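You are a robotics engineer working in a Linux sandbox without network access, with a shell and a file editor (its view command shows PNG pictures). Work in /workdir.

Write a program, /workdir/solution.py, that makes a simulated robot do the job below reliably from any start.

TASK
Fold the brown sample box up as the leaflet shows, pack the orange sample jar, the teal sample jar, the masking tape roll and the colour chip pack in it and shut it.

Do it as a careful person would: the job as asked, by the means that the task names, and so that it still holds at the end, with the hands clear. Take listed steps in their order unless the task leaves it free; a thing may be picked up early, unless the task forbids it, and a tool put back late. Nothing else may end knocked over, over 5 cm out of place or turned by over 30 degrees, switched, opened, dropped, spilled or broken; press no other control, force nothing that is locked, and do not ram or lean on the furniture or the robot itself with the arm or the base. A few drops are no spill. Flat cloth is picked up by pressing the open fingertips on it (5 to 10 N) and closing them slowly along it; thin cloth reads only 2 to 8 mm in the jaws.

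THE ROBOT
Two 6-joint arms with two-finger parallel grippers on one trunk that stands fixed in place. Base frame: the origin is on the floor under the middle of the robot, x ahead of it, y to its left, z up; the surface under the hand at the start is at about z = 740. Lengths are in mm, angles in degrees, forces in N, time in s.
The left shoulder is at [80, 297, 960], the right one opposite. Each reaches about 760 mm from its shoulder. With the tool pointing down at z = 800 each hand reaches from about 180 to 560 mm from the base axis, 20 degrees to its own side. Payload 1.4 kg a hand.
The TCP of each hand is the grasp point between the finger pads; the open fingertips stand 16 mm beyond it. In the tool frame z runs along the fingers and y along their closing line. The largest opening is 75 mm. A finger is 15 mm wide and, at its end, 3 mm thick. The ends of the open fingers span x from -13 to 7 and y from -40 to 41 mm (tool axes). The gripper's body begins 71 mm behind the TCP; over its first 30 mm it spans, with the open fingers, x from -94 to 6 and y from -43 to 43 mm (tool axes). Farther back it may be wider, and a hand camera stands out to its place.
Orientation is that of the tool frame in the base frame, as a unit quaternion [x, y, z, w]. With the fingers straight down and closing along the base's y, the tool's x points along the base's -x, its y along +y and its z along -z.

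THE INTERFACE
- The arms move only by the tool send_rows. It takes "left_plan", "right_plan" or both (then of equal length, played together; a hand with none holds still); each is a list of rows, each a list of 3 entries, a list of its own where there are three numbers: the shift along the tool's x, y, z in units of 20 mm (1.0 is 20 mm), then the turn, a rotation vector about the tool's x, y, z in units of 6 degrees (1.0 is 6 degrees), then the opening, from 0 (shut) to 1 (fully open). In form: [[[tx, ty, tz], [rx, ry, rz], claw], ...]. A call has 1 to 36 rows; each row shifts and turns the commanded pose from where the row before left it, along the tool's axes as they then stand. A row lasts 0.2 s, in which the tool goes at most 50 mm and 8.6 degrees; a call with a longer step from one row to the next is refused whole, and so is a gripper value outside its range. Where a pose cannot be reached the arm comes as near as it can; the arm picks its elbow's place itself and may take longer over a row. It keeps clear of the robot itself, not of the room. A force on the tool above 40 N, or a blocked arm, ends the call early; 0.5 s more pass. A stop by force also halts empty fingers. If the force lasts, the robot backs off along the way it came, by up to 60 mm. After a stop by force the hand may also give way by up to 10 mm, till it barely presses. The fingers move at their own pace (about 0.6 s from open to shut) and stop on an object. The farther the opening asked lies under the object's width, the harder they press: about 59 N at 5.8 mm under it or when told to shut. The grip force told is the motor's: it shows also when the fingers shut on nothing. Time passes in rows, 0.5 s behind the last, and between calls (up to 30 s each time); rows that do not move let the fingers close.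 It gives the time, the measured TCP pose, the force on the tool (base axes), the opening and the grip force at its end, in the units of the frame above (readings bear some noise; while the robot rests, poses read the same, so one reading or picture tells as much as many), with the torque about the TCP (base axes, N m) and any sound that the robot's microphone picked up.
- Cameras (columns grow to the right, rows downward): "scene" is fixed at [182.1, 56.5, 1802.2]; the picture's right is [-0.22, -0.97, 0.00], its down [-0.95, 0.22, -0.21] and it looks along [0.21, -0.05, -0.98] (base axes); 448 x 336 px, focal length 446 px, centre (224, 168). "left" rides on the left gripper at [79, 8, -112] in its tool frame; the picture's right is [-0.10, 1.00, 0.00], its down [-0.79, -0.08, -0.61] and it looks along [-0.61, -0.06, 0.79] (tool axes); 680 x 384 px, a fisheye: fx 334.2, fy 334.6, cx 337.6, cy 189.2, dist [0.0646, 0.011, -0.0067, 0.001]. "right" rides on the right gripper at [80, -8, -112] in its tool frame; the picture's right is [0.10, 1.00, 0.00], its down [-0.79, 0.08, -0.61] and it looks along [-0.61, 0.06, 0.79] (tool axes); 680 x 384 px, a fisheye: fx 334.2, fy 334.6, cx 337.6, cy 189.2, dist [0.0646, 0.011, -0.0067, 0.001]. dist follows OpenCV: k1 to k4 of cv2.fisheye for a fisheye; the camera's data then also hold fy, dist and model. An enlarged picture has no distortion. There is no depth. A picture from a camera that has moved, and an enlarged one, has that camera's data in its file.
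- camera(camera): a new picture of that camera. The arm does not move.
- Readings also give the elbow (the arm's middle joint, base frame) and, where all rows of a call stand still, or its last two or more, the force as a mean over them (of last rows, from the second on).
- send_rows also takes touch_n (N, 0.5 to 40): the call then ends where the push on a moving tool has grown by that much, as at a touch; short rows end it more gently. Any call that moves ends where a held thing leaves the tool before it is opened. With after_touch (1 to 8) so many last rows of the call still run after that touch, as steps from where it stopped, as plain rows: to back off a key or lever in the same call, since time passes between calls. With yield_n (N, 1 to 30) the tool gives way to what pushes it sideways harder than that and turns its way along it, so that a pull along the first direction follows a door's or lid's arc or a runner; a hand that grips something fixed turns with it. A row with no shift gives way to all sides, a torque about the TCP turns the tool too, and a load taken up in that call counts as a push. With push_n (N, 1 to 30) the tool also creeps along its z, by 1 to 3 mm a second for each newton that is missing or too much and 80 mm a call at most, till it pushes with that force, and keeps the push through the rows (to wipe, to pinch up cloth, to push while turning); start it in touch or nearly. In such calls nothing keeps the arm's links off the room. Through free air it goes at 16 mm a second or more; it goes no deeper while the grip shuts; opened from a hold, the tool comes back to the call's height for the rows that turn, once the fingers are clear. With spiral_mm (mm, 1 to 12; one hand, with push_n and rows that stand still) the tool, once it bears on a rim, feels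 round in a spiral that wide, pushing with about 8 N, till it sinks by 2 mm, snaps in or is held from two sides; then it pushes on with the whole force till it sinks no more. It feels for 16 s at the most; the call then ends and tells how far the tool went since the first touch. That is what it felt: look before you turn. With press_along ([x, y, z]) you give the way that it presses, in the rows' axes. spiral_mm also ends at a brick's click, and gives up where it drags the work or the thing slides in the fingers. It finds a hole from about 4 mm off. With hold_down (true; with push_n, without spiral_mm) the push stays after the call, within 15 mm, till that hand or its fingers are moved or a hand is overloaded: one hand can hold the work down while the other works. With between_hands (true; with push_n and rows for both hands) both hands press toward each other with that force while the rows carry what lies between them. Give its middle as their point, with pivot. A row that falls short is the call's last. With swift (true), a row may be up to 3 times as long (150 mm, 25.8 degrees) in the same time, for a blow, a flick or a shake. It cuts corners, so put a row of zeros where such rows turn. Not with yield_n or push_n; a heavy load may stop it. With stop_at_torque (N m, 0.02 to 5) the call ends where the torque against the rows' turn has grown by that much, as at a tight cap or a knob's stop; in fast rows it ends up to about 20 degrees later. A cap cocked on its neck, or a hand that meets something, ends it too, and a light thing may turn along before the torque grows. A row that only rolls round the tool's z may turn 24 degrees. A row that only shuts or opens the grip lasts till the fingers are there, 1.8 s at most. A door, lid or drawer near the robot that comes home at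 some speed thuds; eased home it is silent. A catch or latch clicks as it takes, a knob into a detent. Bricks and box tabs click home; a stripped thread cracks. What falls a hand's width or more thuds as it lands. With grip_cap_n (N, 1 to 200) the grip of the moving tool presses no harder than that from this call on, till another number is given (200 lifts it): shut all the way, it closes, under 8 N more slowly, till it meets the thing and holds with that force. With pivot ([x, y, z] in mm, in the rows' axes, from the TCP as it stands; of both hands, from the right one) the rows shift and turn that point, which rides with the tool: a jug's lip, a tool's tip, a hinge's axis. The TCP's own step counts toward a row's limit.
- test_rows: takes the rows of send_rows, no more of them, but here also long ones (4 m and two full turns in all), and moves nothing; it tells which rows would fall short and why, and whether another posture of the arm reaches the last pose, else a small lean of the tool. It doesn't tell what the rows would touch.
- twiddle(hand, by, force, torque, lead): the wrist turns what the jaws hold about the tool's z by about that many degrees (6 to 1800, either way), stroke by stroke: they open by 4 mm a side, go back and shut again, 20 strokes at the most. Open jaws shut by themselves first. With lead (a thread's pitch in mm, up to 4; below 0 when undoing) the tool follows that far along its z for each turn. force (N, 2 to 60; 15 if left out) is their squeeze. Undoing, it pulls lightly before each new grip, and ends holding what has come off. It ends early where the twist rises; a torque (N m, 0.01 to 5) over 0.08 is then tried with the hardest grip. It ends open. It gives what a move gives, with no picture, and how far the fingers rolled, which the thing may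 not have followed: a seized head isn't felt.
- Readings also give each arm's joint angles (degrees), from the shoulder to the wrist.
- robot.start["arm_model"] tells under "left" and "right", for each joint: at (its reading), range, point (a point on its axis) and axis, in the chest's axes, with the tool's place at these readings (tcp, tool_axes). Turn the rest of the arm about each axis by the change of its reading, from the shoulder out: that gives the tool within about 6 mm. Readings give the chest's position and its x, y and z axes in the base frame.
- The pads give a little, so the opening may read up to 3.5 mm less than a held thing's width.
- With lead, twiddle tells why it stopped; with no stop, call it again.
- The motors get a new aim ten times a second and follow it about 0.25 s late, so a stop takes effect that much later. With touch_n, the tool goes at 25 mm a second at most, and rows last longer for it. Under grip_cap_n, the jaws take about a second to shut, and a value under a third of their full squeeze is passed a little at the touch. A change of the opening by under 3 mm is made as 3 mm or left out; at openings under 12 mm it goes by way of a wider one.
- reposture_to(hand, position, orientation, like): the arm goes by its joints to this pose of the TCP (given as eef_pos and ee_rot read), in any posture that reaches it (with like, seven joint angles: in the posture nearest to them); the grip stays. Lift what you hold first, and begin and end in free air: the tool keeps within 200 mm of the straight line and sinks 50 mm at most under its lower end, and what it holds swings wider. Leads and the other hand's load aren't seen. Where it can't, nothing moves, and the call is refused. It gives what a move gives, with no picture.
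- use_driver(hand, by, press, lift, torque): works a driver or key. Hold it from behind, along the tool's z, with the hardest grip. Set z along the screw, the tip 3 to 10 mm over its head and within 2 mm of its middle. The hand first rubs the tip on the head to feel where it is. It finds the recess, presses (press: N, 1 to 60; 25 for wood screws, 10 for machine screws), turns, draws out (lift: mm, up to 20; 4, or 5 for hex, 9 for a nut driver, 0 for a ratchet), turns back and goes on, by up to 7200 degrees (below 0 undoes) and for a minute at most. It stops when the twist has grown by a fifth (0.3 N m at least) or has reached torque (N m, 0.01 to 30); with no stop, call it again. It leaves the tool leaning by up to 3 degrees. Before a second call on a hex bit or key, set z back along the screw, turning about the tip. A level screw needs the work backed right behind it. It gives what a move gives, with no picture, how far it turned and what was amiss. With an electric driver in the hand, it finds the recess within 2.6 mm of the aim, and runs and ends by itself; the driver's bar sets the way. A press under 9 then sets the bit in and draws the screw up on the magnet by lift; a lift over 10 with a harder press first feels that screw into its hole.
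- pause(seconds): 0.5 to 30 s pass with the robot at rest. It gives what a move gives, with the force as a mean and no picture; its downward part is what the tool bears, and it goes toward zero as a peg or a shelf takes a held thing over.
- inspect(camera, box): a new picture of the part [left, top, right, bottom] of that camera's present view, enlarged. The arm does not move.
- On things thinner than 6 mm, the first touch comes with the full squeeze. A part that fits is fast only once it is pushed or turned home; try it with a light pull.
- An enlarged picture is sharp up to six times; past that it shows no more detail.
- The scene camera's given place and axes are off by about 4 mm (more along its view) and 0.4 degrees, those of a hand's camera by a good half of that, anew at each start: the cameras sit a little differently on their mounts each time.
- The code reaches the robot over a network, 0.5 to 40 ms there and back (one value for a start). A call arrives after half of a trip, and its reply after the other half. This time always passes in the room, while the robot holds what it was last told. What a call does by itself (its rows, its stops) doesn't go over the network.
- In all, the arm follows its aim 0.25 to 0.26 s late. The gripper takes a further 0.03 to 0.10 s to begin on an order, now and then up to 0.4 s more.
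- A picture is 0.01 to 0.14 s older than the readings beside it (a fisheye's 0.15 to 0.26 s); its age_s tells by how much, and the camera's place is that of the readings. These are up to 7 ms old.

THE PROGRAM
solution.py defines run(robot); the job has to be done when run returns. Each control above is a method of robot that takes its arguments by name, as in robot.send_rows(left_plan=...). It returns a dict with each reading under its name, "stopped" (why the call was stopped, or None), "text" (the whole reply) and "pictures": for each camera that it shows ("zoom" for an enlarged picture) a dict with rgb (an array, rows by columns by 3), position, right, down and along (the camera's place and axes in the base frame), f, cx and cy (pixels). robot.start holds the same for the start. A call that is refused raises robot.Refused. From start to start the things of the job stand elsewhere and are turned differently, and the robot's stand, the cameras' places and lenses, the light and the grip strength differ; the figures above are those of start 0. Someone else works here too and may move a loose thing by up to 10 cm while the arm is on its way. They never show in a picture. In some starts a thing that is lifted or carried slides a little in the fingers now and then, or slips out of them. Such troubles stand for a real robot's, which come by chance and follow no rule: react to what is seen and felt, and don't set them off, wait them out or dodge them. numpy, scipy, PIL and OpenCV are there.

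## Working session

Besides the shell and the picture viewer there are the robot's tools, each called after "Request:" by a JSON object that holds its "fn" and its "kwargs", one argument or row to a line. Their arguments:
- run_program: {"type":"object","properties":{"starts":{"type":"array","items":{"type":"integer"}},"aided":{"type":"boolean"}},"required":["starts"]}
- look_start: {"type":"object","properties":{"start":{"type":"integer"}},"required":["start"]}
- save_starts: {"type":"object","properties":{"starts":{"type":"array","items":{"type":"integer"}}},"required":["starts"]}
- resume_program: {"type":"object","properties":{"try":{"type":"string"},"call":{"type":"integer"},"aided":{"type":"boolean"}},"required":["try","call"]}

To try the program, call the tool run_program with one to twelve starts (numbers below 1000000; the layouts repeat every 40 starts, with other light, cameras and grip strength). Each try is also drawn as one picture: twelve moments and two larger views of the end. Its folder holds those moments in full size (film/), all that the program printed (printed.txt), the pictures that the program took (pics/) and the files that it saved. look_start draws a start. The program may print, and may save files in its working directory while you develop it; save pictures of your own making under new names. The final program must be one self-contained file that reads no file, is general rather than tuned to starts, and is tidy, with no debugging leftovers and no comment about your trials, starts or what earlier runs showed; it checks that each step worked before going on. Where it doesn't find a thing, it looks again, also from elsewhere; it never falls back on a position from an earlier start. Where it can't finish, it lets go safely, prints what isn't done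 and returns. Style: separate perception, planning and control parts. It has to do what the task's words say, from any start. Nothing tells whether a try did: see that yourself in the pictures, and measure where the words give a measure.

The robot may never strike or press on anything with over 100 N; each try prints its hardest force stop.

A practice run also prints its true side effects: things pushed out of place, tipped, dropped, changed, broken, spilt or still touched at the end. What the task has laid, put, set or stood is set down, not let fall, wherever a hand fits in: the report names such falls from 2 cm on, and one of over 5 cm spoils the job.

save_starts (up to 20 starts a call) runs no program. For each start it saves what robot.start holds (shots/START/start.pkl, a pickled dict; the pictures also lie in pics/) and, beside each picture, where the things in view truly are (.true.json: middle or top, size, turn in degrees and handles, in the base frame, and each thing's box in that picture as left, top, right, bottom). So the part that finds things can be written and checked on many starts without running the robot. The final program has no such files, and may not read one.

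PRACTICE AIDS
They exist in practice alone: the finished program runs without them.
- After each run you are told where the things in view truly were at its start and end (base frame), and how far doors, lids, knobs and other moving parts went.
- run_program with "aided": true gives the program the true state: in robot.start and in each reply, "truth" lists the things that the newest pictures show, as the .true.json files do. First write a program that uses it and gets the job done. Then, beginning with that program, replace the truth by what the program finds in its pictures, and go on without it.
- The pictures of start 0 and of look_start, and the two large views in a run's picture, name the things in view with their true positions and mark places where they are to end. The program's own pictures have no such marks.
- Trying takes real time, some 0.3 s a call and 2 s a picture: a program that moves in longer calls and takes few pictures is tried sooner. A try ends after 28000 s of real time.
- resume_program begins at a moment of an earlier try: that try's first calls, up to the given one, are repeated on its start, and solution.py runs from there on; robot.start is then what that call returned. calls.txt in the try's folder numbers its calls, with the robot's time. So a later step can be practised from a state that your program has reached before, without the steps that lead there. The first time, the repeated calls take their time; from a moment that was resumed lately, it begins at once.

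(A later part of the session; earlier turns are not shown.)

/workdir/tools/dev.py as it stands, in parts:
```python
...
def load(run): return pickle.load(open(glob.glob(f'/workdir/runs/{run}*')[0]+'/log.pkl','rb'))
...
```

```bash
cd /workdir && cat src/kin.py src/model.py src/ctl2.py src/dev.py
```

```text
import re

import numpy as np
import cv2
from scipy import ndimage
from scipy.optimize import least_squares
from scipy.spatial.transform import Rotation

X, Y, Z = np.eye(3)


def unit(v):
    v = np.asarray(v, float)
    return v / np.linalg.norm(v)


def rot(axis, degrees):
    return cv2.Rodrigues(unit(axis) * np.radians(degrees))[0]


def rotvec(R):
    return Rotation.from_matrix(R).as_rotvec()


def pose(p=(0, 0, 0), R=None):
    T = np.eye(4)
    T[:3, 3] = p
    if R is not None:
        T[:3, :3] = R
    return T


def inv(T):
    return pose(-T[:3, :3].T @ T[:3, 3], T[:3, :3].T)


def apply(T, points):
    return np.asarray(points, float) @ T[:3, :3].T + T[:3, 3]


def about(point, axis, degrees):
    R = rot(axis, degrees)
    return pose(point - R @ point, R)


def axes(z, x):
    """Tool orientation whose fingers point along z and whose camera side faces x."""
    z = unit(z)
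    x = unit(np.asarray(x, float) - np.dot(x, z) * z)
    return np.column_stack([x, np.cross(z, x), z])


def blend(A, B, s):
    R = A[:3, :3] @ Rotation.from_rotvec(s * rotvec(A[:3, :3].T @ B[:3, :3])).as_matrix()
    return pose((1 - s) * A[:3, 3] + s * B[:3, 3], R)


def gap(A, B):
    return np.linalg.norm(A[:3, 3] - B[:3, 3]), np.degrees(np.linalg.norm(rotvec(A[:3, :3].T @ B[:3, :3])))


LIMITS = np.array([[-148, 173], [-88, 118], [2, 175], [-88, 88], [2, 178], [-118, 118]], float)
SIDE = {'left': 1, 'right': -1}


def joints(hand, T):
    """Elbow-up joint angles for a tool pose and their least margin (degrees; negative: out of reach)."""
    s = SIDE[hand]
    R = T[:3, :3]
    w = T[:3, 3] - 166.3 * R[:, 2] - 44 * R[:, 0] - [60, 300 * s, 960]
    yaw = np.arctan2(w[1], w[0])
    c, n = np.cos(yaw), np.sin(yaw)
    Rl = np.array([[c, n, 0], [-n, c, 0], [0, 0, 1]]) @ R
    z = Rl[:, 2]
    pitch = np.arctan2(z[0], z[2]) % (2 * np.pi)
    swing = np.arccos(np.clip(-s * z[1], -1, 1))
    e = np.array([np.cos(pitch), 0, -np.sin(pitch)])
    roll = s * np.arctan2(Rl[:, 1] @ e, Rl[:, 0] @ e)
    r, h = np.hypot(w[0], w[1]) - 20 - 74 * np.sin(pitch), w[2] - 74 * np.cos(pitch)
    a, b, crank = 264.0, np.hypot(60, 245), np.arctan2(60, 245)
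    d = np.hypot(r, h)
    bend = np.arccos(np.clip((d * d - a * a - b * b) / (2 * a * b), -1, 1))
    shoulder = np.arctan2(r, h) - np.arctan2(b * np.sin(bend), a + b * np.cos(bend))
    elbow = bend + crank
    q = np.degrees([-s * yaw, shoulder, elbow, pitch - shoulder - elbow, swing, roll])
    margin = min((q - LIMITS[:, 0]).min(), (LIMITS[:, 1] - q).min(), (a + b - d) / 2)
    return q, margin


def linkage(hand, q):
    """Tool pose for six joint angles, with a point on each joint's axis and that axis."""
    s = SIDE[hand]
    rest = np.array([[60, 300 * s, 960], [80, 300 * s, 960], [80, 300 * s, 1224], [20, 300 * s, 1469],
                     [20, 300 * s, 1543], [20, 300 * s, 1543]], float)
    T, points, directions = np.eye(4), [], []
    for point, axis, angle in zip(rest, (-s * Z, Y, Y, Y, -s * X, Y), q):
        points.append(apply(T, point))
        directions.append(T[:3, :3] @ axis)
        T = T @ about(point, axis, angle)
    return T @ pose([64, 133.7 * s, 1543], axes(-s * Y, X)), np.array(points), np.array(directions)


def chain(hand, q):
    return linkage(hand, q)[0]


def joint_torques(hand, q, wrench):
    """Torques (N m) with which the tool exerts a force (N) and a moment about the TCP (N mm)."""
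    T, points, directions = linkage(hand, q)
    return ((np.cross(T[:3, 3] - points, wrench[:3]) + wrench[3:]) * directions).sum(1) / 1000


def nudge(x):
    """Small pose from three shifts (mm) and three turns (degrees)."""
    return pose(x[:3], cv2.Rodrigues(np.radians(np.array(x[3:6], float)))[0])


TABLE = 740.0
CARD = 3.0


def mirrored(half):
    return half + [(-u, v) for u, v in half[::-1]]


def build_panels():
    """name -> (parent, point on the crease, crease axis, outline) in the flat blank's frame."""
    panels = {
        'base': (None, None, None, mirrored([(91.5, -86.6), (91.5, 86.6)])),
        'front': ('base', (0, 86.6), X, mirrored([(91.5, 86.6), (93.3, 93), (93.3, 139.6)])),
        'top': ('front', (0, 139.6), X, mirrored([(89.3, 139.6), (89.0, 146.4)])),
        'inner': ('top', (0, 146.4), X, mirrored([(89.0, 146.4), (86.2, 198.2)])),
        'back': ('base', (0, -86.6), -X, mirrored([(91.8, -139.3), (91.8, -86.6)])),
        'lid': ('back', (0, -139.3), -X, mirrored([(88, -302.5), (88, -139.3)])),
        'flap': ('lid', (0, -302.5), -X, mirrored([(70.8, -348.2), (82.5, -302.5)])),
    }
    wing = [(87.1, -296.3), (132.2, -279.3), (132.2, -197), (124, -179.7), (114.8, -164.3), (105.8, -154.5),
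            (96.7, -148.3), (87.1, -146.7)]
    ear = [(95.2, 83.3), (143.3, 83.3), (143.3, 123.5), (133.4, 143.6), (95.2, 143.6)]
    for name, s in (('far', 1), ('near', -1)):
        side = [(91.5, -84), (145, -84), (145, 84), (91.5, 84)]
        panels[name] = ('base', (91.5 * s, 0), -s * Y, [(s * u, v) for u, v in side][::s])
        panels[name + ' wing'] = ('lid', (87.1 * s, 0), -s * Y, [(s * u, v) for u, v in wing][::s])
        for end, t in (('front', 1), ('back', -1)):
            panels[f'{name} {end} ear'] = (name, (0, 83.3 * t), t * X, [(s * u, t * v) for u, v in ear][::s * t])
    return panels


PANELS = build_panels()


def panel_poses(B, angles):
    """Pose of each panel (flat frame, z = 0 in the middle of the card) for a box pose and crease angles."""
    poses = {}
    for name, (parent, point, axis, _) in PANELS.items():
        poses[name] = B if parent is None else poses[parent] @ about(np.array([*point, 0.0]), axis, angles.get(name, 0))
    return poses


def box_pose(x, y, turn):
    return pose([x, y, TABLE + CARD / 2], rot(Z, turn))


class View:
    """A picture with its camera."""

    def __init__(self, picture):
        self.rgb = picture['rgb']
        self.T = pose(picture['position'], Rotation.from_matrix(
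            np.column_stack([picture['right'], picture['down'], picture['along']])).as_matrix())
        self.f = np.array([picture['f'], picture.get('fy', picture['f'])])
        self.c = np.array([picture['cx'], picture['cy']]) - 0.5
        self.dist = picture.get('dist') if picture.get('model') == 'fisheye' else None

    def project(self, points, T=None):
        p = apply(inv(self.T if T is None else T), points)
        if self.dist is None:
            return p[..., :2] / np.maximum(p[..., 2:], 1e-3) * self.f + self.c
        r = np.maximum(np.hypot(p[..., 0], p[..., 1]), 1e-9)
        t = np.minimum(np.arctan2(r, p[..., 2]), 1.6)
        k, t2 = self.dist, t * t
        scale = t * (1 + t2 * (k[0] + t2 * (k[1] + t2 * (k[2] + t2 * k[3])))) / r
        return p[..., :2] * scale[..., None] * self.f + self.c

    def rays(self, pixels):
        m = (np.asarray(pixels, float) - self.c) / self.f
        if self.dist is None:
            d = np.concatenate([m, np.ones_like(m[..., :1])], -1)
        else:
            r = np.maximum(np.hypot(m[..., 0], m[..., 1]), 1e-9)
            k, t = self.dist, r
            for _ in range(8):
                t2 = t * t
                t = r / (1 + t2 * (k[0] + t2 * (k[1] + t2 * (k[2] + t2 * k[3]))))
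            d = np.concatenate([m * (np.sin(t) / r)[..., None], np.cos(t)[..., None]], -1)
        return d / np.linalg.norm(d, axis=-1, keepdims=True) @ self.T[:3, :3].T

    def on_plane(self, pixels, z):
        d = self.rays(pixels)
        return self.T[:3, 3] + d * ((z - self.T[2, 3]) / d[..., 2:])


HANDS = ('left', 'right')
STIFFNESS = np.array([80, 80, 80, 20, 10, 10.0])
FRICTION = np.array([0.2, 1.0, 0.65, 0.55, 0.55, 0.7])
OPEN = 75.0
TIP = 16.0


class Failure(Exception):
    """A step of the job could not be done."""


class Step:
    """A true tool pose, a jaw opening (mm) and the wrench that the tool is to exert there."""

    def __init__(self, T, jaws=None, force=(0, 0, 0), at=None, moment=(0, 0, 0), dwell=0):
        lever = np.zeros(3) if at is None else at - T[:3, 3]
        self.T, self.jaws, self.dwell = T, jaws, dwell
        self.wrench = np.r_[force, np.cross(lever, force) + moment]


class Arm:
    """Turns true tool poses into rows for one soft arm."""

    def __init__(self, name, start):
        self.name, self.offset, self.trim = name, np.zeros(6), np.zeros(6)
        self.update(start)
        self.mount = inv(self.read) @ View(start['pictures'][name]).T
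        self.jaws = min(self.width, OPEN)
        self.resync()

    def update(self, reply):
        get = lambda key: reply[f'{self.name}_{key}']
        self.read = pose(get('eef_pos'), Rotation.from_quat(get('ee_rot')).as_matrix())
        self.width, self.grip, self.force = get('width'), get('finger_force'), np.array(get('ft_force'))

    def resync(self):
        self.aim, self.goal, self.trim = self.read, Step(self.at), np.zeros(6)

    @property
    def at(self):
        return chain(self.name, joints(self.name, self.read)[0] + self.offset)

    def command(self, q, wrench):
        give = np.degrees(joint_torques(self.name, q, wrench) / STIFFNESS)
        return chain(self.name, q - self.offset + self.trim + give)

    def plan(self, steps, stride, turn, lead):
        aims, q0 = [], joints(self.name, self.goal.T)[0]
        for step in steps:
            step = step if isinstance(step, Step) else Step(step)
            self.jaws = self.jaws if step.jaws is None else float(np.clip(step.jaws, 0, OPEN))
            far, angle = gap(self.goal.T, step.T)
            push = np.linalg.norm(step.wrench[:3] - self.goal.wrench[:3])
            count = int(np.ceil(max(far / stride, angle / turn, push / 5, 0.1)))
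            for s in np.arange(1, count + 1) / count:
                q, margin = joints(self.name, blend(self.goal.T, step.T, s))
                if margin < 0:
                    raise Failure(f'the {self.name} arm cannot reach {step.T[:3, 3].round()} {q.round()}')
                self.trim = np.clip(self.trim + 2 * (q - q0), -lead * FRICTION, lead * FRICTION)
                aims.append((self.command(q, (1 - s) * self.goal.wrench + s * step.wrench), self.jaws))
                q0 = q
            aims += aims[-1:] * step.dwell
            self.goal = step
        return aims

    def correction(self):
        """Aims that overcome the friction which keeps the joints short of the goal."""
        q = joints(self.name, self.goal.T)[0]
        error = q - joints(self.name, self.at)[0]
        held = joints(self.name, self.aim)[0] - joints(self.name, self.read)[0]
        way = np.sign(error)
        self.trim = np.where(abs(error) > 0.08, way * np.maximum(0.85 * FRICTION, way * held), 0.5 * held)
        return [(self.command(q, self.goal.wrench), self.jaws)] * 2

    def rows(self, aims):
        """Up to a call's worth of rows, each with the index of the aim that it heads for."""
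        rows, last = [], self.aim
        for index, (T, jaws) in enumerate(aims):
            far, angle = gap(last, T)
            count, first = int(np.ceil(max(far / 48, angle / 8.3, 0.1))), last
            for s in np.arange(1, count + 1) / count:
                aim = blend(first, T, s)
                D, last = inv(last) @ aim, aim
                row = [(D[:3, 3] / 20).tolist(), (np.degrees(rotvec(D[:3, :3])) / 6).tolist(), jaws / OPEN]
                rows.append((row, aim, index + (s == 1)))
        return rows[:36]


class Rig:
    """Both arms and the cameras."""

    def __init__(self, robot):
        self.robot = robot
        self.arms = {name: Arm(name, robot.start) for name in HANDS}
        self.scene = View(robot.start['pictures']['scene'])

    def call(self, control, **arguments):
        reply = getattr(self.robot, control)(**arguments)
        if 'left_eef_pos' in reply:
            for arm in self.arms.values():
                arm.update(reply)
        return reply

    def send(self, arm, aims, **options):
        """False if the arm was stopped on the way; a change in what the jaws hold does not count."""
        while aims:
            rows, targets, done = zip(*arm.rows(aims))
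            reply = self.call('send_rows', **{arm.name + '_plan': list(rows)}, **options)
            if 'held thing left' in (reply['stopped'] or ''):
                row = re.search(r'stopped in row (\d+)', reply['text'])
                arm.aim = arm.read
                aims = aims[min(done[int(row[1]) - 1 if row else -1], len(aims) - 1):]
            elif reply['stopped'] or 'out of reach' in reply['text']:
                arm.resync()
                return False
            else:
                arm.aim, aims = targets[-1], aims[done[-1]:]
        return True

    def jaws(self, arm, width, **options):
        arm.jaws = float(width)
        return self.send(arm, [(arm.aim, arm.jaws)], **options)

    def move(self, arm, steps, stride=25, turn=5, lead=1.0, **options):
        return self.send(arm, arm.plan(steps, stride, turn, lead), **options)

    def settle(self, arm, tolerance=1.0, tries=4):
        for _ in range(tries):
            if gap(arm.at, arm.goal.T)[0] < tolerance or not self.send(arm, arm.correction()):
                break

    def look(self, camera):
        return View(self.call('camera', camera=camera)['pictures'][camera])

    def zoom(self, point, half):
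        centre = self.scene.project(point)
        size = np.array(self.scene.rgb.shape[1::-1])
        reach = np.minimum(half * self.scene.f[0] / np.linalg.norm(self.scene.T[:3, 3] - point), size[0] / 2)
        reach = reach * size / size[0]
        centre = np.clip(centre, reach, size - reach)
        box = np.r_[centre - reach, centre + reach].tolist()
        return View(self.call('inspect', camera='scene', box=box)['pictures']['zoom'])


DOWN = axes(-Z, -X)


def tip_pose(tip, R, y=0.0):
    """Tool pose that puts a fingertip, y along the closing line from the middle, at a point."""
    return pose(np.asarray(tip, float) - R @ np.array([0, y, TIP]), R)

import pickle, glob, sys, copy
np.set_printoptions(precision=1, suppress=True, linewidth=200)
LOG = []; TRUTH = {}; CALLS = [0]
_call = Rig.call
def call(self, control, **a):
    CALLS[0] += 1
    r = _call(self, control, **a)
    for t in r.get('truth', []): TRUTH[t['name'].replace('brown sample box ', '')] = dict(t, call=CALLS[0])
    for line in r['text'].split('\n'):
        if control == 'send_rows' and not line.startswith(('t:', 'left_', 'right_', 'chest', 'left joints', 'right joints', 'stops so far')):
            print('   !!', CALLS[0], line[:200])
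    LOG.append(dict(r, n=CALLS[0], control=control, arms={h: copy.deepcopy(a.__dict__) for h, a in self.arms.items()}))
    return r
Rig.call = call
class P(pickle.Pickler):
    def reducer_override(self, o):
        if type(o).__name__ == 'Step': return (np.array, (o.T,))
        return NotImplemented
def dump():
    P(open('log.pkl', 'wb')).dump(LOG)
def show(tag, arm):
    T, A = arm.at, arm.goal.T
    print(CALLS[0], tag, arm.name[0], 'at', T[:3, 3], 'off', T[:3, 3] - A[:3, 3], 'rot', np.degrees(rotvec(T[:3, :3] @ A[:3, :3].T)), 'F', arm.force, 'w', arm.width, arm.grip)
NAMES = {'right side': 'near', 'left side': 'far', 'front wall': 'front', 'wall top': 'top', 'inner wall': 'inner', 'back wall': 'back', 'lid': 'lid', 'tuck flap': 'flap'}
def myname(n): return NAMES.get(n) or n.replace('right', 'near').replace('left', 'far').replace('lid wing', 'wing').replace('lid ', '')
def true_angles(fresh=False): return {myname(n): t['now'] for n, t in TRUTH.items() if 'now' in t and (not fresh or t['call'] == CALLS[0])}
def true_box():
    b = TRUTH['brown sample box']; return box_pose(*b['centre'][:2], b['yaw'] - 180)
def angles():
    b = TRUTH.get('brown sample box')
    print('   ', {n: a for n, a in true_angles(True).items() if abs(a) > 0.9}, b and (b['centre'], (b['yaw']) % 360 - 180, b['tilt'], 'old' * (b['call'] != CALLS[0])))
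def restore_old(robot, run, call):
    L = pickle.load(open(glob.glob(f'/workdir/runs/{run}*')[0] + '/log.pkl', 'rb'))
    class R: start = L[0]
    g = Rig(R); g.robot = robot; CALLS[0] = call
    for h, a in g.arms.items():
        a.update(L[call]['state']); a.offset = L[call]['offset'][h]; a.aim = L[call]['aim'][h]; a.goal = Step(L[call]['goal'][h]); a.trim = L[call]['trim'][h]; a.jaws = 75 * L[call]['claw'][h]
    return g
def freeze(o):
    if isinstance(o, dict): return {k: freeze(v) for k, v in o.items()}
    if isinstance(o, list): return [freeze(v) for v in o]
    if type(o).__name__ in globals() and hasattr(o, '__dict__') and not isinstance(o, type):
        return ('@', type(o).__name__, id(o), {k: freeze(v) for k, v in o.__dict__.items() if k != 'robot'})
    return o
def thaw(o, robot, seen):
    if isinstance(o, dict): return {k: thaw(v, robot, seen) for k, v in o.items()}
    if isinstance(o, list): return [thaw(v, robot, seen) for v in o]
    if isinstance(o, tuple) and len(o) == 4 and isinstance(o[0], str) and o[0] == '@':
        if o[2] not in seen:
            c = globals()[o[1]]; x = seen[o[2]] = c.__new__(c); x.__dict__.update(thaw(o[3], robot, seen))
            if o[1] == 'Rig': x.robot = robot
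        return seen[o[2]]
    return o
def checkpoint(o, tag=''):
    print('CHECKPOINT', CALLS[0], tag)
    pickle.dump((freeze(o), TRUTH), open(f'ck{CALLS[0]}.pkl', 'wb'))
def restore(robot, run, call):
    o, t = pickle.load(open(glob.glob(f'/workdir/runs/{run}*')[0] + f'/ck{call}.pkl', 'rb'))
    TRUTH.update(t); CALLS[0] = call
    return thaw(o, robot, {})
```

```bash
cd /workdir && cat exp/pinch2.py exp/e17.py
```

```text
class Pinch:
    """crease point c (mid thickness), inward n, panel length L, camera side cam"""
    def __init__(self, g, arm, c, n, L, cam):
        self.g, self.arm, self.c, self.n, self.L = g, arm, c, n, L
        self.R0 = axes(-Z, cam)
        self.s = np.sign(self.R0[:, 1] @ n)
        self.k = np.cross(Z, n)
    def tip(self, a): return self.c + a * self.n + 1.5 * Z
    def T(self, a, roll, w, z=0):
        return tip_pose(self.tip(a) + z * Z, rot(self.k, roll) @ self.R0, self.s * w / 2)
    def span(self, a, th):
        t = np.radians(th)
        return np.array([a + self.L * np.cos(t) + 1.5 * np.sin(t), self.L * np.sin(t) - 1.5 * np.cos(t) - 1.5])
    def hold(self, a, th, h):
        d = self.span(a, th); r = np.linalg.norm(d)
        return np.degrees(np.arctan2(d[1], d[0]) - np.arcsin(h / r)), np.sqrt(r * r - h * h)
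    def where(self):
        A = self.arm.at; w = self.arm.width
        t = apply(A, [0, self.s * w / 2, 16]) - self.tip(0)
        return '%d a %.1f z %.1f roll %.1f w %.1f grip %.1f F' % (CALLS[0], t @ self.n, t[2], np.degrees(np.arctan2(-A[:3, 2] @ self.n, -A[2, 2])), w, self.arm.grip), self.arm.force
    def z(self, tag):
        print(tag, *self.where(), end=''); self.g.zoom(self.c + 20 * Z, 110); angles()
    def cycle(self, th0, ths, cap=14, press=20, inward=4, M=350, amax=20):
        g, arm, n = self.g, self.arm, self.n
        a = min(75 - 4 - self.span(0, th0)[0], amax); r0 = -2.3
        w0 = min(75, self.span(a, th0)[0] + 6)
        g.move(arm, [Step(self.T(a, r0, w0, 12), w0), self.T(a, r0, w0, 3)]); g.settle(arm, 1.2)
        at = self.tip(a - (15 if th0 < 4 else 5))
        g.move(arm, [Step(self.T(a, r0, w0), None, -press * Z, at, dwell=1)], lead=0); self.z('press')
        d = self.span(a, th0); h = d[1] * np.cos(np.radians(r0)) - d[0] * np.sin(np.radians(r0)); w = self.hold(a, th0, h)[1]
        g.move(arm, [Step(self.T(a, r0, w), 0, -press * Z + inward * n, at, dwell=5)], lead=0, grip_cap_n=cap); self.z('close')
        for th in ths:
            r, w = self.hold(a, th, h)
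            g.move(arm, [Step(self.T(a, r, w), 0, -press * Z + inward * n, self.tip(a), self.k * M * min(1, (th - th0) / 23), dwell=1)], turn=3, lead=0.7, grip_cap_n=cap+th/100); self.z('th%d r%d w%d' % (th, r, w))
            if arm.width < w - 9: break
        g.move(arm, [Step(self.T(a, r * 0.7, 75), 75, -5 * Z, self.tip(a), dwell=2), self.T(a, r * 0.5, 75, 12), self.T(a, r0, 75, 15)], turn=4); self.z('free')

    def cycle2(self, th0, rolls, press=20, inward=3, M=350, under=4.5, a0=7):
        g, arm, n = self.g, self.arm, self.n
        r0 = -2.5; a = -2.5
        w0 = min(75, self.span(a0, th0)[0] + 7)
        g.move(arm, [Step(self.T(a0, r0, w0, 12), w0), self.T(a0, r0, w0, 3)]); g.settle(arm, 1.2)
        at = self.tip(a0 - (15 if th0 < 4 else 3))
        g.move(arm, [Step(self.T(a0, r0, w0), None, -press * Z, at, dwell=1)], lead=0); self.z('press')
        w = self.L * np.cos(np.radians(th0 - r0)) - under
        g.move(arm, [Step(self.T(a, r0, w + 2), w, -press * Z + inward * n, at, dwell=3)], lead=0, grip_cap_n=200); self.z('close')
        for r in rolls:
            g.move(arm, [Step(self.T(a, r, w + 2), w, -press * Z + inward * n, self.tip(a), self.k * M * min(1, r / 23), dwell=1)], turn=4, lead=0.7); self.z('r%d' % r)
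        g.move(arm, [Step(self.T(a, r * 0.7, w + 16), w + 16, -5 * Z, self.tip(a), dwell=2), self.T(a + 8, r * 0.5, w + 24, 12), Step(self.T(a0, r0, 75, 15), 75)], turn=4); self.z('free')
    def C(self, th, r, rel=0):
        """fingertips at radius r on the panel at angle th; hand rolled th-90+rel"""
        d = -np.cos(np.radians(th)) * self.n + np.sin(np.radians(th)) * Z
        return tip_pose(self.c + r * d, rot(self.k, th - 90 + rel) @ self.R0)
    def clamp(self, th0, ths, r=18, press=6, M=250):
        g, arm = self.g, self.arm
        rel = max(0, 47 - th0)
        g.move(arm, [Step(self.C(th0 + 20, 90), 26), self.C(th0, 65, rel), self.C(th0, 55, rel)]); g.settle(arm, 1.5)
        g.move(arm, [self.C(th0, r, rel)], stride=10); g.settle(arm, 1.5); self.z('around')
        g.move(arm, [Step(self.C(th0 + rel, r), 0, dwell=3)], grip_cap_n=200); self.z('clamped')
        th = th0 + rel
        for t1 in ths:
            g.move(arm, [Step(self.C(t, r), 0, -press * Z, self.c, self.k * M * min(1, (t - th0) / 30)) for t in np.linspace(th, t1, 5)[1:]], turn=5); th = t1; self.z('to%d' % t1)
        g.move(arm, [Step(self.C(t, r), 0, -3 * Z, self.c) for t in np.linspace(th, 0.62 * (th - 16) + 10, 5)[1:]]); t = 0.62 * (th - 16) + 10
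        g.move(arm, [Step(self.C(t, r), 30, dwell=2), self.C(t, 70)]); self.z('free')
    def clamp2(self, th0, ths, press=6, M=250):
        g, arm, n = self.g, self.arm, self.n
        r0 = 0; a0 = 3
        w0 = min(75, self.span(a0, th0)[0] + 8); h = self.L * np.sin(np.radians(th0))
        g.move(arm, [Step(self.T(a0, r0, w0, h + 15), w0), self.T(a0, r0, w0, 15), self.T(a0, r0, w0, 3)]); g.settle(arm, 1.5); self.z('around')
        r = max(self.L - h + 2, 12); w1 = w0 - 14; steps = []
        for w in np.linspace(w1, 0, 6):
            dl = np.arctan2(w, self.L - r); s = self.L - np.hypot(w, self.L - r)
            d = -np.sin(dl) * n + np.cos(dl) * Z
            steps.append(Step(tip_pose(self.c + max(s, 3) * d, self.R0, self.s * w / 2), w, -2 * Z * (w < w1), self.c, dwell=1))
        g.move(arm, steps, grip_cap_n=200); self.z('clamped')
        th = 90
        for t1 in ths:
            g.move(arm, [Step(self.C(t, r), 0, -press * Z, self.c, self.k * M) for t in np.linspace(th, t1, 3)[1:]], turn=5); th = t1; self.z('to%d' % t1)
        t = max(0.62 * (th - 16) + 10, 85)
        g.move(arm, [Step(self.C(t, r), 0, -3 * Z, self.c) for t in np.linspace(th, t, 5)[1:]])
        g.move(arm, [Step(self.C(t, r), 60, dwell=2), self.C(t, 70)]); self.z('free')
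    def on(self, th, r, side):
        t = np.radians(th); d = -np.cos(t) * self.n + np.sin(t) * Z; m = np.sin(t) * self.n + np.cos(t) * Z
        return self.c + r * d + 1.5 * side * m
    def over(self, th0, roll=40, end=170, press=20, M=300, under=4.5, a0=6):
        g, arm, n = self.g, self.arm, self.n
        r0 = -2.5; a = -2.5; R = lambda r: rot(self.k, r) @ self.R0
        w0 = min(75, self.span(a0, th0)[0] + 7)
        g.move(arm, [Step(self.T(a0, r0, w0, 30), w0), self.T(a0, r0, w0, 3)]); g.settle(arm, 1.2)
        at = self.tip(a0 - 3)
        g.move(arm, [Step(self.T(a0, r0, w0), None, -press * Z, at, dwell=1)], lead=0)
        w = self.L * np.cos(np.radians(th0 - r0)) - under; h = self.L * np.sin(np.radians(th0 - r0))
        g.move(arm, [Step(self.T(a, r0, w + 2), None, -press * Z, at)], lead=0); g.jaws(arm, w, grip_cap_n=200); self.z('close')
        g.move(arm, [Step(self.T(a, r, w + 2), w, -press * .8 * Z + 2 * n, self.tip(a), self.k * M * min(1, r / 23)) for r in np.linspace(r0, roll, 5)[1:]], turn=4, lead=0.7); self.z('rolled')
        steps = [Step(self.T(a, roll, w + 2), w, -4 * Z, self.tip(a), self.k * M)]
        for w in (35, 22, 12, 3):
            th = roll + np.degrees(np.arctan2(h, w) + np.arcsin(3 / np.hypot(w, h)))
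            s = self.L - np.sqrt(w * w + h * h - 9)
            steps.append(Step(tip_pose(self.on(th, s, 1), R(roll), self.s * w / 2), 0, -3 * Z, self.c, self.k * M))
        steps[-1].dwell = 3
        g.move(arm, steps, stride=30); self.z('clamped')
        checkpoint(g)
        self.flat(roll, h, end)
    def flat(self, roll, h, end, cap=12, press=14, mid=148):
        g, arm, n = self.g, self.arm, self.n; R = lambda r: rot(self.k, r) @ self.R0
        def hinge(th):
            d = np.radians(th - 90 - roll); w = h * np.tan(d) + 3 / np.cos(d); s = self.L - h / np.cos(d) - 3 * np.tan(d)
            return tip_pose(self.on(th, s, -1), R(roll), -self.s * w / 2), s
        th = 90 + roll
        g.move(arm, [Step(hinge(th)[0], 0, -10 * Z, self.c, self.k * 300, dwell=3)], grip_cap_n=cap); self.z('pressed')
        for t1 in (th + 15, mid):
            g.move(arm, [Step(hinge(t)[0], 0, -press * Z + 4 * n * (t < 135), self.on(t, 35, 0)) for t in np.linspace(th, t1, 4)[1:]]); th = t1; self.z('to%d' % t1)
        s = hinge(th)[1]; w = 34
        tip = self.on(th, s, -1)
        g.move(arm, [Step(tip_pose(tip, R(roll * .6), -self.s * w / 2), w, -12 * Z, tip, dwell=1)], stride=30); self.z('opened')
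        for t1 in (165, end, 185):
            steps = []
            for t in np.linspace(th, t1, 3)[1:]:
                tip = self.on(min(t, 180), s, -1)
                steps.append(Step(tip_pose(tip, R(roll * .6 * max(0, 170 - t) / (170 - mid)), -self.s * w / 2), w, -(12 + max(0, t - 170) * .6) * Z, tip))
            g.move(arm, steps); th = t1; self.z('to%d' % t1)
        steps = [tip_pose(self.on(t, s, -1), R(0), -self.s * w / 2) for t in (160, 140, 120)]
        g.move(arm, steps + [Step(tip_pose(self.on(90, 58, -1) - 10 * n, R(0), -self.s * 25), 50), tip_pose(self.on(90, 80, -1), R(0))]); self.z('free')
    def reverse(self, th0, ths, roll=30, press=20, dwell=12):
        g, arm, n = self.g, self.arm, self.n
        a = min(56, 70 - self.L * np.cos(np.radians(th0))); r0 = 3
        g.move(arm, [Step(self.T(a, r0, 75, 70), 75), self.T(a, r0, 75, 50)]); g.settle(arm, 1.5)
        g.move(arm, [self.T(a, r0, 75, 3)], stride=15); g.settle(arm, 1.5)
        g.move(arm, [Step(self.T(a, r0, 75), None, -press * Z, self.tip(a))], lead=0); self.z('anchored')
        g.move(arm, [Step(self.T(a, r, 75), None, -press * Z + r / 15 * n, self.tip(a), self.k * 4 * r) for r in np.linspace(r0, roll, 4)[1:]], turn=4, lead=0.7); self.z('rolled')
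        def width(th):
            t, r = np.radians(th), np.radians(roll)
            if th < 90 + roll:
                return (a + self.L * np.cos(t)) * np.cos(r) + self.L * np.sin(t) * np.sin(r) + 1.5
            return (a * np.sin(t) + 1.5 + 1.5 * np.cos(t)) / np.sin(t - r)
        for th in ths:
            w = width(th)
            g.move(arm, [Step(self.T(a, roll, w), w, -press * Z + 5 * n, self.tip(a), self.k * 150, dwell=1)], lead=0.7); self.z('th%d w%d' % (th, w))
        g.call('pause', seconds=dwell); self.z('dwelt')
        g.move(arm, [Step(self.T(a, roll, w), w, -press * Z, self.tip(a)) for w in (50, 62, 75)] + [Step(self.T(a, r0 + 5, 75), 75, -10 * Z, self.tip(a)), self.T(a, r0, 75, 5), self.T(a, r0, 75, 70)]); self.z('free')

def run(robot):
    g = restore(robot,'024',134); a=g.arms['right']; B=true_box()
    P=Pinch(g,a,apply(B,[-91.5,-10,0]),B[:3,0],53.5,-B[:3,1])
    P.reverse(true_angles()['near'],(105,120,135,148))
    checkpoint(g)
    dump()
```

```bash
cd /workdir && python3 -c "
import json,glob
t=json.load(open(glob.glob('shots/17/pics/*scene*.true.json')[0]))
for x in (t if isinstance(t,list) else t.get('things',t)): print(json.dumps(x)[:420])
"; ls runs | tail -30; ls runs/026*; cat exp/e3.py exp/flatfit.py; ls tmp | head -50
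```

```text
{"name": "brown sample box", "centre": [404.0, -114.0, 741.0], "size": [183.0, 173.0, 3.0], "yaw": -171.0, "tilt": 0, "foot_top_z": [740.0, 743.0], "box": [188, 151, 285, 211]}
{"name": "orange sample jar", "centre": [305.0, 228.0, 759.0], "size": [39.0, 39.0, 30.0], "yaw": -87.0, "tilt": 0, "foot_top_z": [744.0, 774.0], "box": [167, 103, 181, 118]}
{"name": "brown sample box inside", "top": [404.0, -115.0, 743.0], "size": [156.0, 136.0], "yaw": -171.0}
{"name": "teal sample jar", "centre": [309.0, 152.0, 759.0], "size": [39.0, 39.0, 30.0], "yaw": -87.0, "tilt": 0, "foot_top_z": [744.0, 774.0], "box": [172, 115, 187, 130]}
{"name": "masking tape roll", "centre": [395.0, 231.0, 753.0], "size": [53.0, 53.0, 19.0], "yaw": -177.0, "tilt": 0, "foot_top_z": [744.0, 763.0], "box": [195, 101, 212, 115]}
{"name": "colour chip pack", "centre": [399.0, 155.0, 753.0], "size": [36.0, 64.0, 18.0], "yaw": -87.0, "tilt": 0, "foot_top_z": [744.0, 762.0], "box": [198, 113, 222, 127]}
{"name": "brown sample box right front ear", "centre": [270.0, -21.0, 741.0], "handles": [[271.0, 2.0, 741.0]], "moves": "turns", "axis": [0.99, 0.16, 0.0], "pivot": [274.0, -50.0, 741.0], "now": -0.0, "shut_open": [90.0, 0.0], "box": [164, 156, 187, 173]}
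{"name": "picking tray", "centre": [355.0, 193.0, 747.0], "size": [170.0, 200.0, 14.0], "yaw": -87.0, "tilt": 0, "foot_top_z": [740.0, 754.0], "box": [156, 99, 233, 139]}
{"name": "brown sample box right side", "centre": [287.0, -132.0, 741.0], "moves": "turns", "axis": [-0.16, 0.99, 0.0], "pivot": [314.0, -128.0, 741.0], "now": -0.0, "shut_open": [90.0, 0.0], "box": [168, 168, 212, 217]}
{"name": "brown sample box front wall", "centre": [386.0, -2.0, 741.0], "moves": "turns", "axis": [0.99, 0.16, 0.0], "pivot": [391.0, -28.0, 741.0], "now": -0.0, "shut_open": [90.0, 0.0], "box": [181, 141, 253, 168]}
{"name": "brown sample box wall top", "centre": [382.0, 28.0, 741.0], "moves": "turns", "axis": [0.99, 0.16, 0.0], "pivot": [382.0, 24.0, 741.0], "now": 0.0, "shut_open": [90.0, 0.0], "box": [182, 140, 244, 156]}
{"name": "brown sample box inner wall", "centre": [377.0, 57.0, 741.0], "handles": [[374.0, 75.0, 741.0]], "moves": "turns", "axis": [0.99, 0.16, 0.0], "pivot": [381.0, 31.0, 741.0], "now": 0.0, "shut_open": [90.0, 0.0], "box": [177, 131, 243, 155]}
{"name": "folded teal t-shirt", "centre": [364.0, 478.0, 792.0], "size": [189.0, 229.0, 21.0], "yaw": -90.0, "tilt": 0, "foot_top_z": [782.0, 802.0], "box": [147, 56, 215, 80]}
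{"name": "brown sample box right back ear", "centre": [305.0, -243.0, 741.0], "handles": [[313.0, -265.0, 741.0]], "moves": "turns", "axis": [-0.99, -0.16, 0.0], "pivot": [300.0, -215.0, 741.0], "now": 0.0, "shut_open": [90.0, 0.0], "box": [191, 210, 221, 234]}
{"name": "folded teal t-shirt", "centre": [377.0, 477.0, 771.0], "size": [189.0, 229.0, 21.0], "yaw": -89.0, "tilt": 0, "foot_top_z": [758.0, 783.0], "box": [152, 62, 216, 86]}
{"name": "folded teal t-shirt", "centre": [368.0, 480.0, 750.0], "size": [189.0, 229.0, 21.0], "yaw": -91.0, "tilt": 0, "foot_top_z": [738.0, 762.0], "box": [149, 75, 211, 91]}
002_start1
004_start5
005_start3
006_start15
006_start2
007_start17
008_start17
009_start17
010_start17
011_start17
012_start17
013_start17
014_start17
015_start17
016_start17
017_start17
018_start17
019_start17
020_start17
021_start17
022_start17
023_start17
024_start17
025_start17
026_start17
calls.txt
ck157.pkl
film
film.png
log.pkl
pics
printed.txt
solution.py

def run(robot):
    g = Rig(robot)
    g.scene = View(robot.start['pictures']['scene'])
    b=g.truth['brown sample box']; B=box_pose(*b['centre'][:2],b['yaw']-180)
    for h in ('right','left'):
        M=inv(g.read(h))@View(robot.start['pictures'][h]).T
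        data=[]
        if h=='right': poses=[pose(apply(B,[u,v,z]),rot(Z,a)@DOWN) for u,v,z,a in ((-20,0,150,0),(0,30,110,50),(-20,-60,120,-40),(0,-20,100,90))]
        else: poses=[pose(apply(B,[u,v,z]),rot(Z,-50)@rot(Y,-t)@rot(Z,a)@DOWN) for u,v,z,a,t in ((-20,100,150,0,5),(0,60,130,50,20),(-20,70,120,-40,15),(0,60,110,90,25))]
        for T in poses:
            g.go(h,[T,T,T]); g.show('cal',h); g.settle(h); g.show('  settled',h); v=g.look(h); Tc,n,e,sd=fit(v,B); print(n,e,sd)
            data.append((joints(h,v.T@inv(M))[0],Tc,sd))
        def res(p):
            o=[]
            for q,Tc,sd in data:
                T=chain(h,q+p[:6])@M@nudge(p[6:]);k=np.array([0,0,280.])
                o+=[(apply(T,k)-apply(Tc,k))/1,np.degrees(rotvec(T[:3,:3].T@Tc[:3,:3]))/(0.2+0.2*sd)]
            return np.r_[np.concatenate(o),p[:6]/2,p[6:9]/1.5,p[9:]/0.25]
        r=least_squares(res,np.zeros(12)); print(h,'offset',np.round(r.x,2).tolist(),r.fun.std())
        g.offset[h]=r.x[:6]; g.goal[h]=g.at(h)
        if h=='right':
            g.go(h,[tip_pose(apply(B,[0,-40,20]),DOWN)],claw=0); g.settle(h)
            for z in (10,5,0,-5,-10,-15,-20,-30):
                g.go(h,[tip_pose(apply(B,[0,-40,z+1.5]),DOWN)]*3); g.show('z%d'%z,h)
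            g.zoom(apply(B,[0,-40,20])); g.angles()
            for d in (5,10,15,20,30):
                g.go(h,[tip_pose(apply(B,[0,-40-d,-20]),DOWN)]*3); g.show('v%d'%d,h)
            g.zoom(apply(B,[0,-40,20])); g.angles()
            g.go(h,[tip_pose(apply(B,[0,-70,30]),DOWN),pose([300,-330,900],DOWN)],claw=0)
            g.go(h,[g.goal[h]],claw=1)
            g.look('scene'); b=g.truth['brown sample box']; B=box_pose(*b['centre'][:2],b['yaw']-180)
    g.go('left',[pose([300,200,900],DOWN)])
    g.dump()

half=[(86.2,198.2),(89.3,141),(93.3,141),(95.2,143.6),(133.4,143.6),(143.3,123.5),(143.3,84),(145,84),(145,-84),(143.3,-84),(143.3,-123.5),(133.4,-143.6),(95.2,-143.6),(88,-146.7),(96.7,-148.3),(105.8,-154.5),(114.8,-164.3),(124,-179.7),(132.2,-197),(132.2,-279.3),(88,-296.3),(88,-303.5),(82.5,-303.5),(70.8,-348.2)]
o=np.array(mirrored(half))
pts=[];nrm=[]
for a,b in zip(o,np.roll(o,-1,0)):
    L=np.linalg.norm(b-a)
    if L<12: continue
    n=int(L/5);t=(b-a)/L
    for s in (np.arange(n)+.5)/n: pts.append(a+(b-a)*s);nrm.append([-t[1],t[0]])
pts=np.c_[np.array(pts),np.full(len(pts),1.5)];nrm=np.c_[np.array(nrm),np.zeros(len(pts))]
def cardness(rgb):
    l=np.log(cv2.GaussianBlur(rgb.astype('f'),(0,0),0.6)+4)
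    a=l[...,0]-l[...,1];b=l[...,1]-l[...,2]
    m=(a>0.12)&(a<0.4)&(b>0.15)&(b<0.45)&(l[...,0]>4.5)
    a0,b0=np.median(a[m]),np.median(b[m])
    return np.exp(-((a-a0)**2+(b-b0)**2)/(2*0.12**2)), l.mean(-1)
def fit(view,B):
    c,lum=cardness(view.rgb);H,W=c.shape
    P=apply(B,pts);N=nrm@B[:3,:3].T
    low=pts.copy();low[:,2]=-1.5;low=apply(B,low)
    facing=((view.T[:3,3]-P)*N).sum(1)>0
    P[facing]=low[facing]
    cb=cv2.GaussianBlur(c,(0,0),3)
    px=view.project(P);n=view.project(P+N)-px;n/=np.linalg.norm(n,axis=1,keepdims=True)
    def S(im,p): return ndimage.map_coordinates(im,[p[...,1],p[...,0]],order=1,cval=np.nan)
    best=(-1,)
    for rx in np.arange(-7,7.1,1):
      for ry in np.arange(-7,7.1,1):
        for rz in (-4,-2,0,2,4):
          T=view.T@pose(R=Rotation.from_rotvec(np.radians([rx,ry,rz])).as_matrix());p=view.project(P,T)
          s=np.nansum(S(cb,p-5*n)-S(cb,p+5*n))
          if s>best[0]:best=(s,T)
    T=best[1]
    for rad in (14,10,6,4,3):
        px=view.project(P,T);t=view.project(P+np.cross(Z,N),T)-px;t/=np.linalg.norm(t,axis=1,keepdims=True);n2=np.c_[-t[:,1],t[:,0]];n=n2*np.sign((n2*n).sum(1))[:,None]
        s=np.arange(-rad-3,rad+3.1,0.5);q=px[:,None]+s[None,:,None]*n[:,None]
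        pr=S(c,q);g=pr[:,:-4]-pr[:,4:];g=np.nan_to_num(g);k=g.argmax(1)
        ok=(g.max(1)>0.35)&(k>0)&(k<g.shape[1]-1);k=np.clip(k,1,g.shape[1]-2);i=np.arange(len(k))
        off=s[k+2]+0.5*0.5*(g[i,k-1]-g[i,k+1])/np.minimum(g[i,k-1]-2*g[i,k]+g[i,k+1],-1e-6)
        tgt=px+off[:,None]*n
        ok&=np.nan_to_num(S(lum,tgt+3*n))>4.2
        def res(x): return ((view.project(P[ok],T@pose(x[:3],Rotation.from_rotvec(x[3:]/300).as_matrix()))-tgt[ok])*n[ok]).sum(1)
        r=least_squares(res,np.zeros(6),loss='cauchy',f_scale=max(0.4,rad/6));x=r.x
        T=T@pose(x[:3],Rotation.from_rotvec(x[3:]/300).as_matrix())
    cov=np.linalg.inv(r.jac.T@r.jac+1e-6*np.eye(6))*0.25
    return T,ok.sum(),np.median(abs(r.fun)),np.sqrt(np.diag(cov)).max()
a.png
b.png
cal_006_start15.pkl
cal_006_start2.pkl
ortho.png
sheet.png
```

View /workdir/start0/pics/000_scene.png

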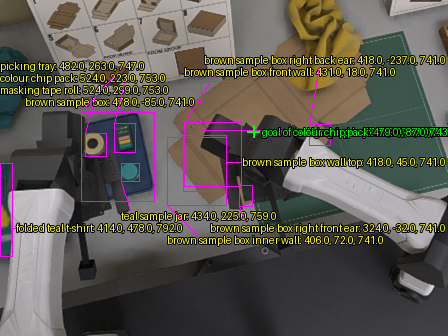

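```bash
cd /workdir && python3 -c "
import json,glob
seen={}
for f in glob.glob('shots/*/pics/*.true.json'):
    t=json.load(open(f))
    for x in (t if isinstance(t,list) else t.get('things',t)): seen.setdefault(x['name'],x)
for n,x in seen.items(): print(n,{k:v for k,v in x.items() if k in('shut_open','size','moves')}, 'H' if 'handles' in x else '')
"; cat runs/026*/printed.txt; cat tools/dev.py
```

```text
brown sample box {'size': [183.0, 173.0, 3.0]} 
orange sample jar {'size': [39.0, 39.0, 30.0]} 
brown sample box inside {'size': [156.0, 136.0]} 
teal sample jar {'size': [39.0, 39.0, 30.0]} 
masking tape roll {'size': [53.0, 53.0, 19.0]} 
colour chip pack {'size': [36.0, 64.0, 18.0]} 
brown sample box front wall {'moves': 'turns', 'shut_open': [90.0, 0.0]} 
picking tray {'size': [170.0, 200.0, 14.0]} 
brown sample box wall top {'moves': 'turns', 'shut_open': [90.0, 0.0]} 
brown sample box inner wall {'moves': 'turns', 'shut_open': [90.0, 0.0]} H
brown sample box right front ear {'moves': 'turns', 'shut_open': [90.0, 0.0]} H
brown sample box left front ear {'moves': 'turns', 'shut_open': [90.0, 0.0]} H
brown sample box right side {'moves': 'turns', 'shut_open': [90.0, 0.0]} 
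brown sample box left side {'moves': 'turns', 'shut_open': [90.0, 0.0]} 
brown sample box back wall {'moves': 'turns', 'shut_open': [90.0, 0.0]} 
brown sample box right back ear {'moves': 'turns', 'shut_open': [90.0, 0.0]} H
folded teal t-shirt {'size': [189.0, 229.0, 21.0]} 
brown sample box right lid wing {'moves': 'turns', 'shut_open': [90.0, 0.0]} H
brown sample box lid {'moves': 'turns', 'shut_open': [90.0, 0.0]} 
anchored 142 a 44.6 z -1.5 roll 4.3 w 74.5 grip 0.2 F [ 0.3 -0.5 17. ]    {'near': 68.2} ([369.0, -139.0, 741.0], 8.0, 0, '')
rolled 144 a 46.6 z -1.2 roll 31.1 w 74.1 grip 0.0 F [-2.8  0.3 14.5]    {'near': 81.8} ([369.0, -139.0, 741.0], 8.0, 0, '')
th105 w58 146 a 35.0 z -0.8 roll 33.8 w 58.5 grip 0.1 F [-5.6  0.2 12.9]    {'near': 87.7} ([370.0, -139.0, 741.0], 8.0, 0, '')
th120 w44 148 a 33.0 z -1.1 roll 34.0 w 44.1 grip 0.0 F [-7.9  1.3 12.7]    {'near': 102.6} ([370.0, -139.0, 741.0], 8.0, 0, '')
th135 w37 150 a 32.2 z -0.9 roll 33.9 w 36.5 grip 0.0 F [-8.5  0.3 12.2]    {'near': 110.1} ([371.0, -139.0, 741.0], 8.0, 0, '')
th148 w30 152 a 31.8 z -1.0 roll 34.2 w 30.0 grip 0.1 F [-8.3 -0.1 12.4]    {'near': 116.8} ([371.0, -139.0, 741.0], 8.0, 0, '')
dwelt 154 a 32.3 z -1.0 roll 34.3 w 30.0 grip 0.1 F [-8.2 -0.2 12.3]    {'near': 116.8} ([371.0, -139.0, 741.0], 8.0, 0, '')
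free 156 a 53.8 z 69.8 roll 2.3 w 74.5 grip 0.1 F [ 0.  -0.7 -2.5]    {'near': 68.5} ([372.0, -140.0, 742.0], 8.0, 0, '')
CHECKPOINT 157 
import pickle,sys,glob
exec(open('/workdir/src/kin.py').read()); exec(open('/workdir/src/model.py').read())
np.set_printoptions(precision=2,suppress=True,linewidth=200)
from scipy.optimize import least_squares
from scipy import ndimage
def load(run): return pickle.load(open(glob.glob(f'/workdir/runs/{run}*')[0]+'/log.pkl','rb'))
def tcp(st,h): return pose(st[h+'_eef_pos'],Rotation.from_quat(st[h+'_ee_rot']).as_matrix())
def trueB(r):
    b=[t for t in r['truth'] if t['name']=='brown sample box'][0]
    return box_pose(b['centre'][0],b['centre'][1],b['yaw']-180)
def draw(view,B,angles,T=None,im=None,col=(0,255,0)):
    im=view.rgb[:,:,::-1].copy() if im is None else im
    for n,P in panel_poses(B,angles).items():
        o=np.array(PANELS[n][3]);o=np.c_[o,np.full(len(o),1.5)]
        pts=np.concatenate([np.linspace(a,b,8) for a,b in zip(o,np.roll(o,-1,0))])
        px=view.project(apply(P,pts),T)
        cv2.polylines(im,[np.clip(px*16,-1e6,1e6).astype(np.int32)],True,col,1,cv2.LINE_AA,4)
    return im
def grid(ims,cols,out='/workdir/tmp/a.png',sc=1):
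    ims=[cv2.resize(i,None,fx=sc,fy=sc,interpolation=cv2.INTER_AREA if sc<1 else cv2.INTER_CUBIC) for i in ims]
    H=max(i.shape[0] for i in ims);W=max(i.shape[1] for i in ims)
    o=[cv2.copyMakeBorder(i,0,H-i.shape[0],0,W-i.shape[1],0) for i in ims]
    while len(o)%cols:o.append(o[0]*0)
    cv2.imwrite(out,np.vstack([np.hstack(o[i:i+cols]) for i in range(0,len(o),cols)]))
```

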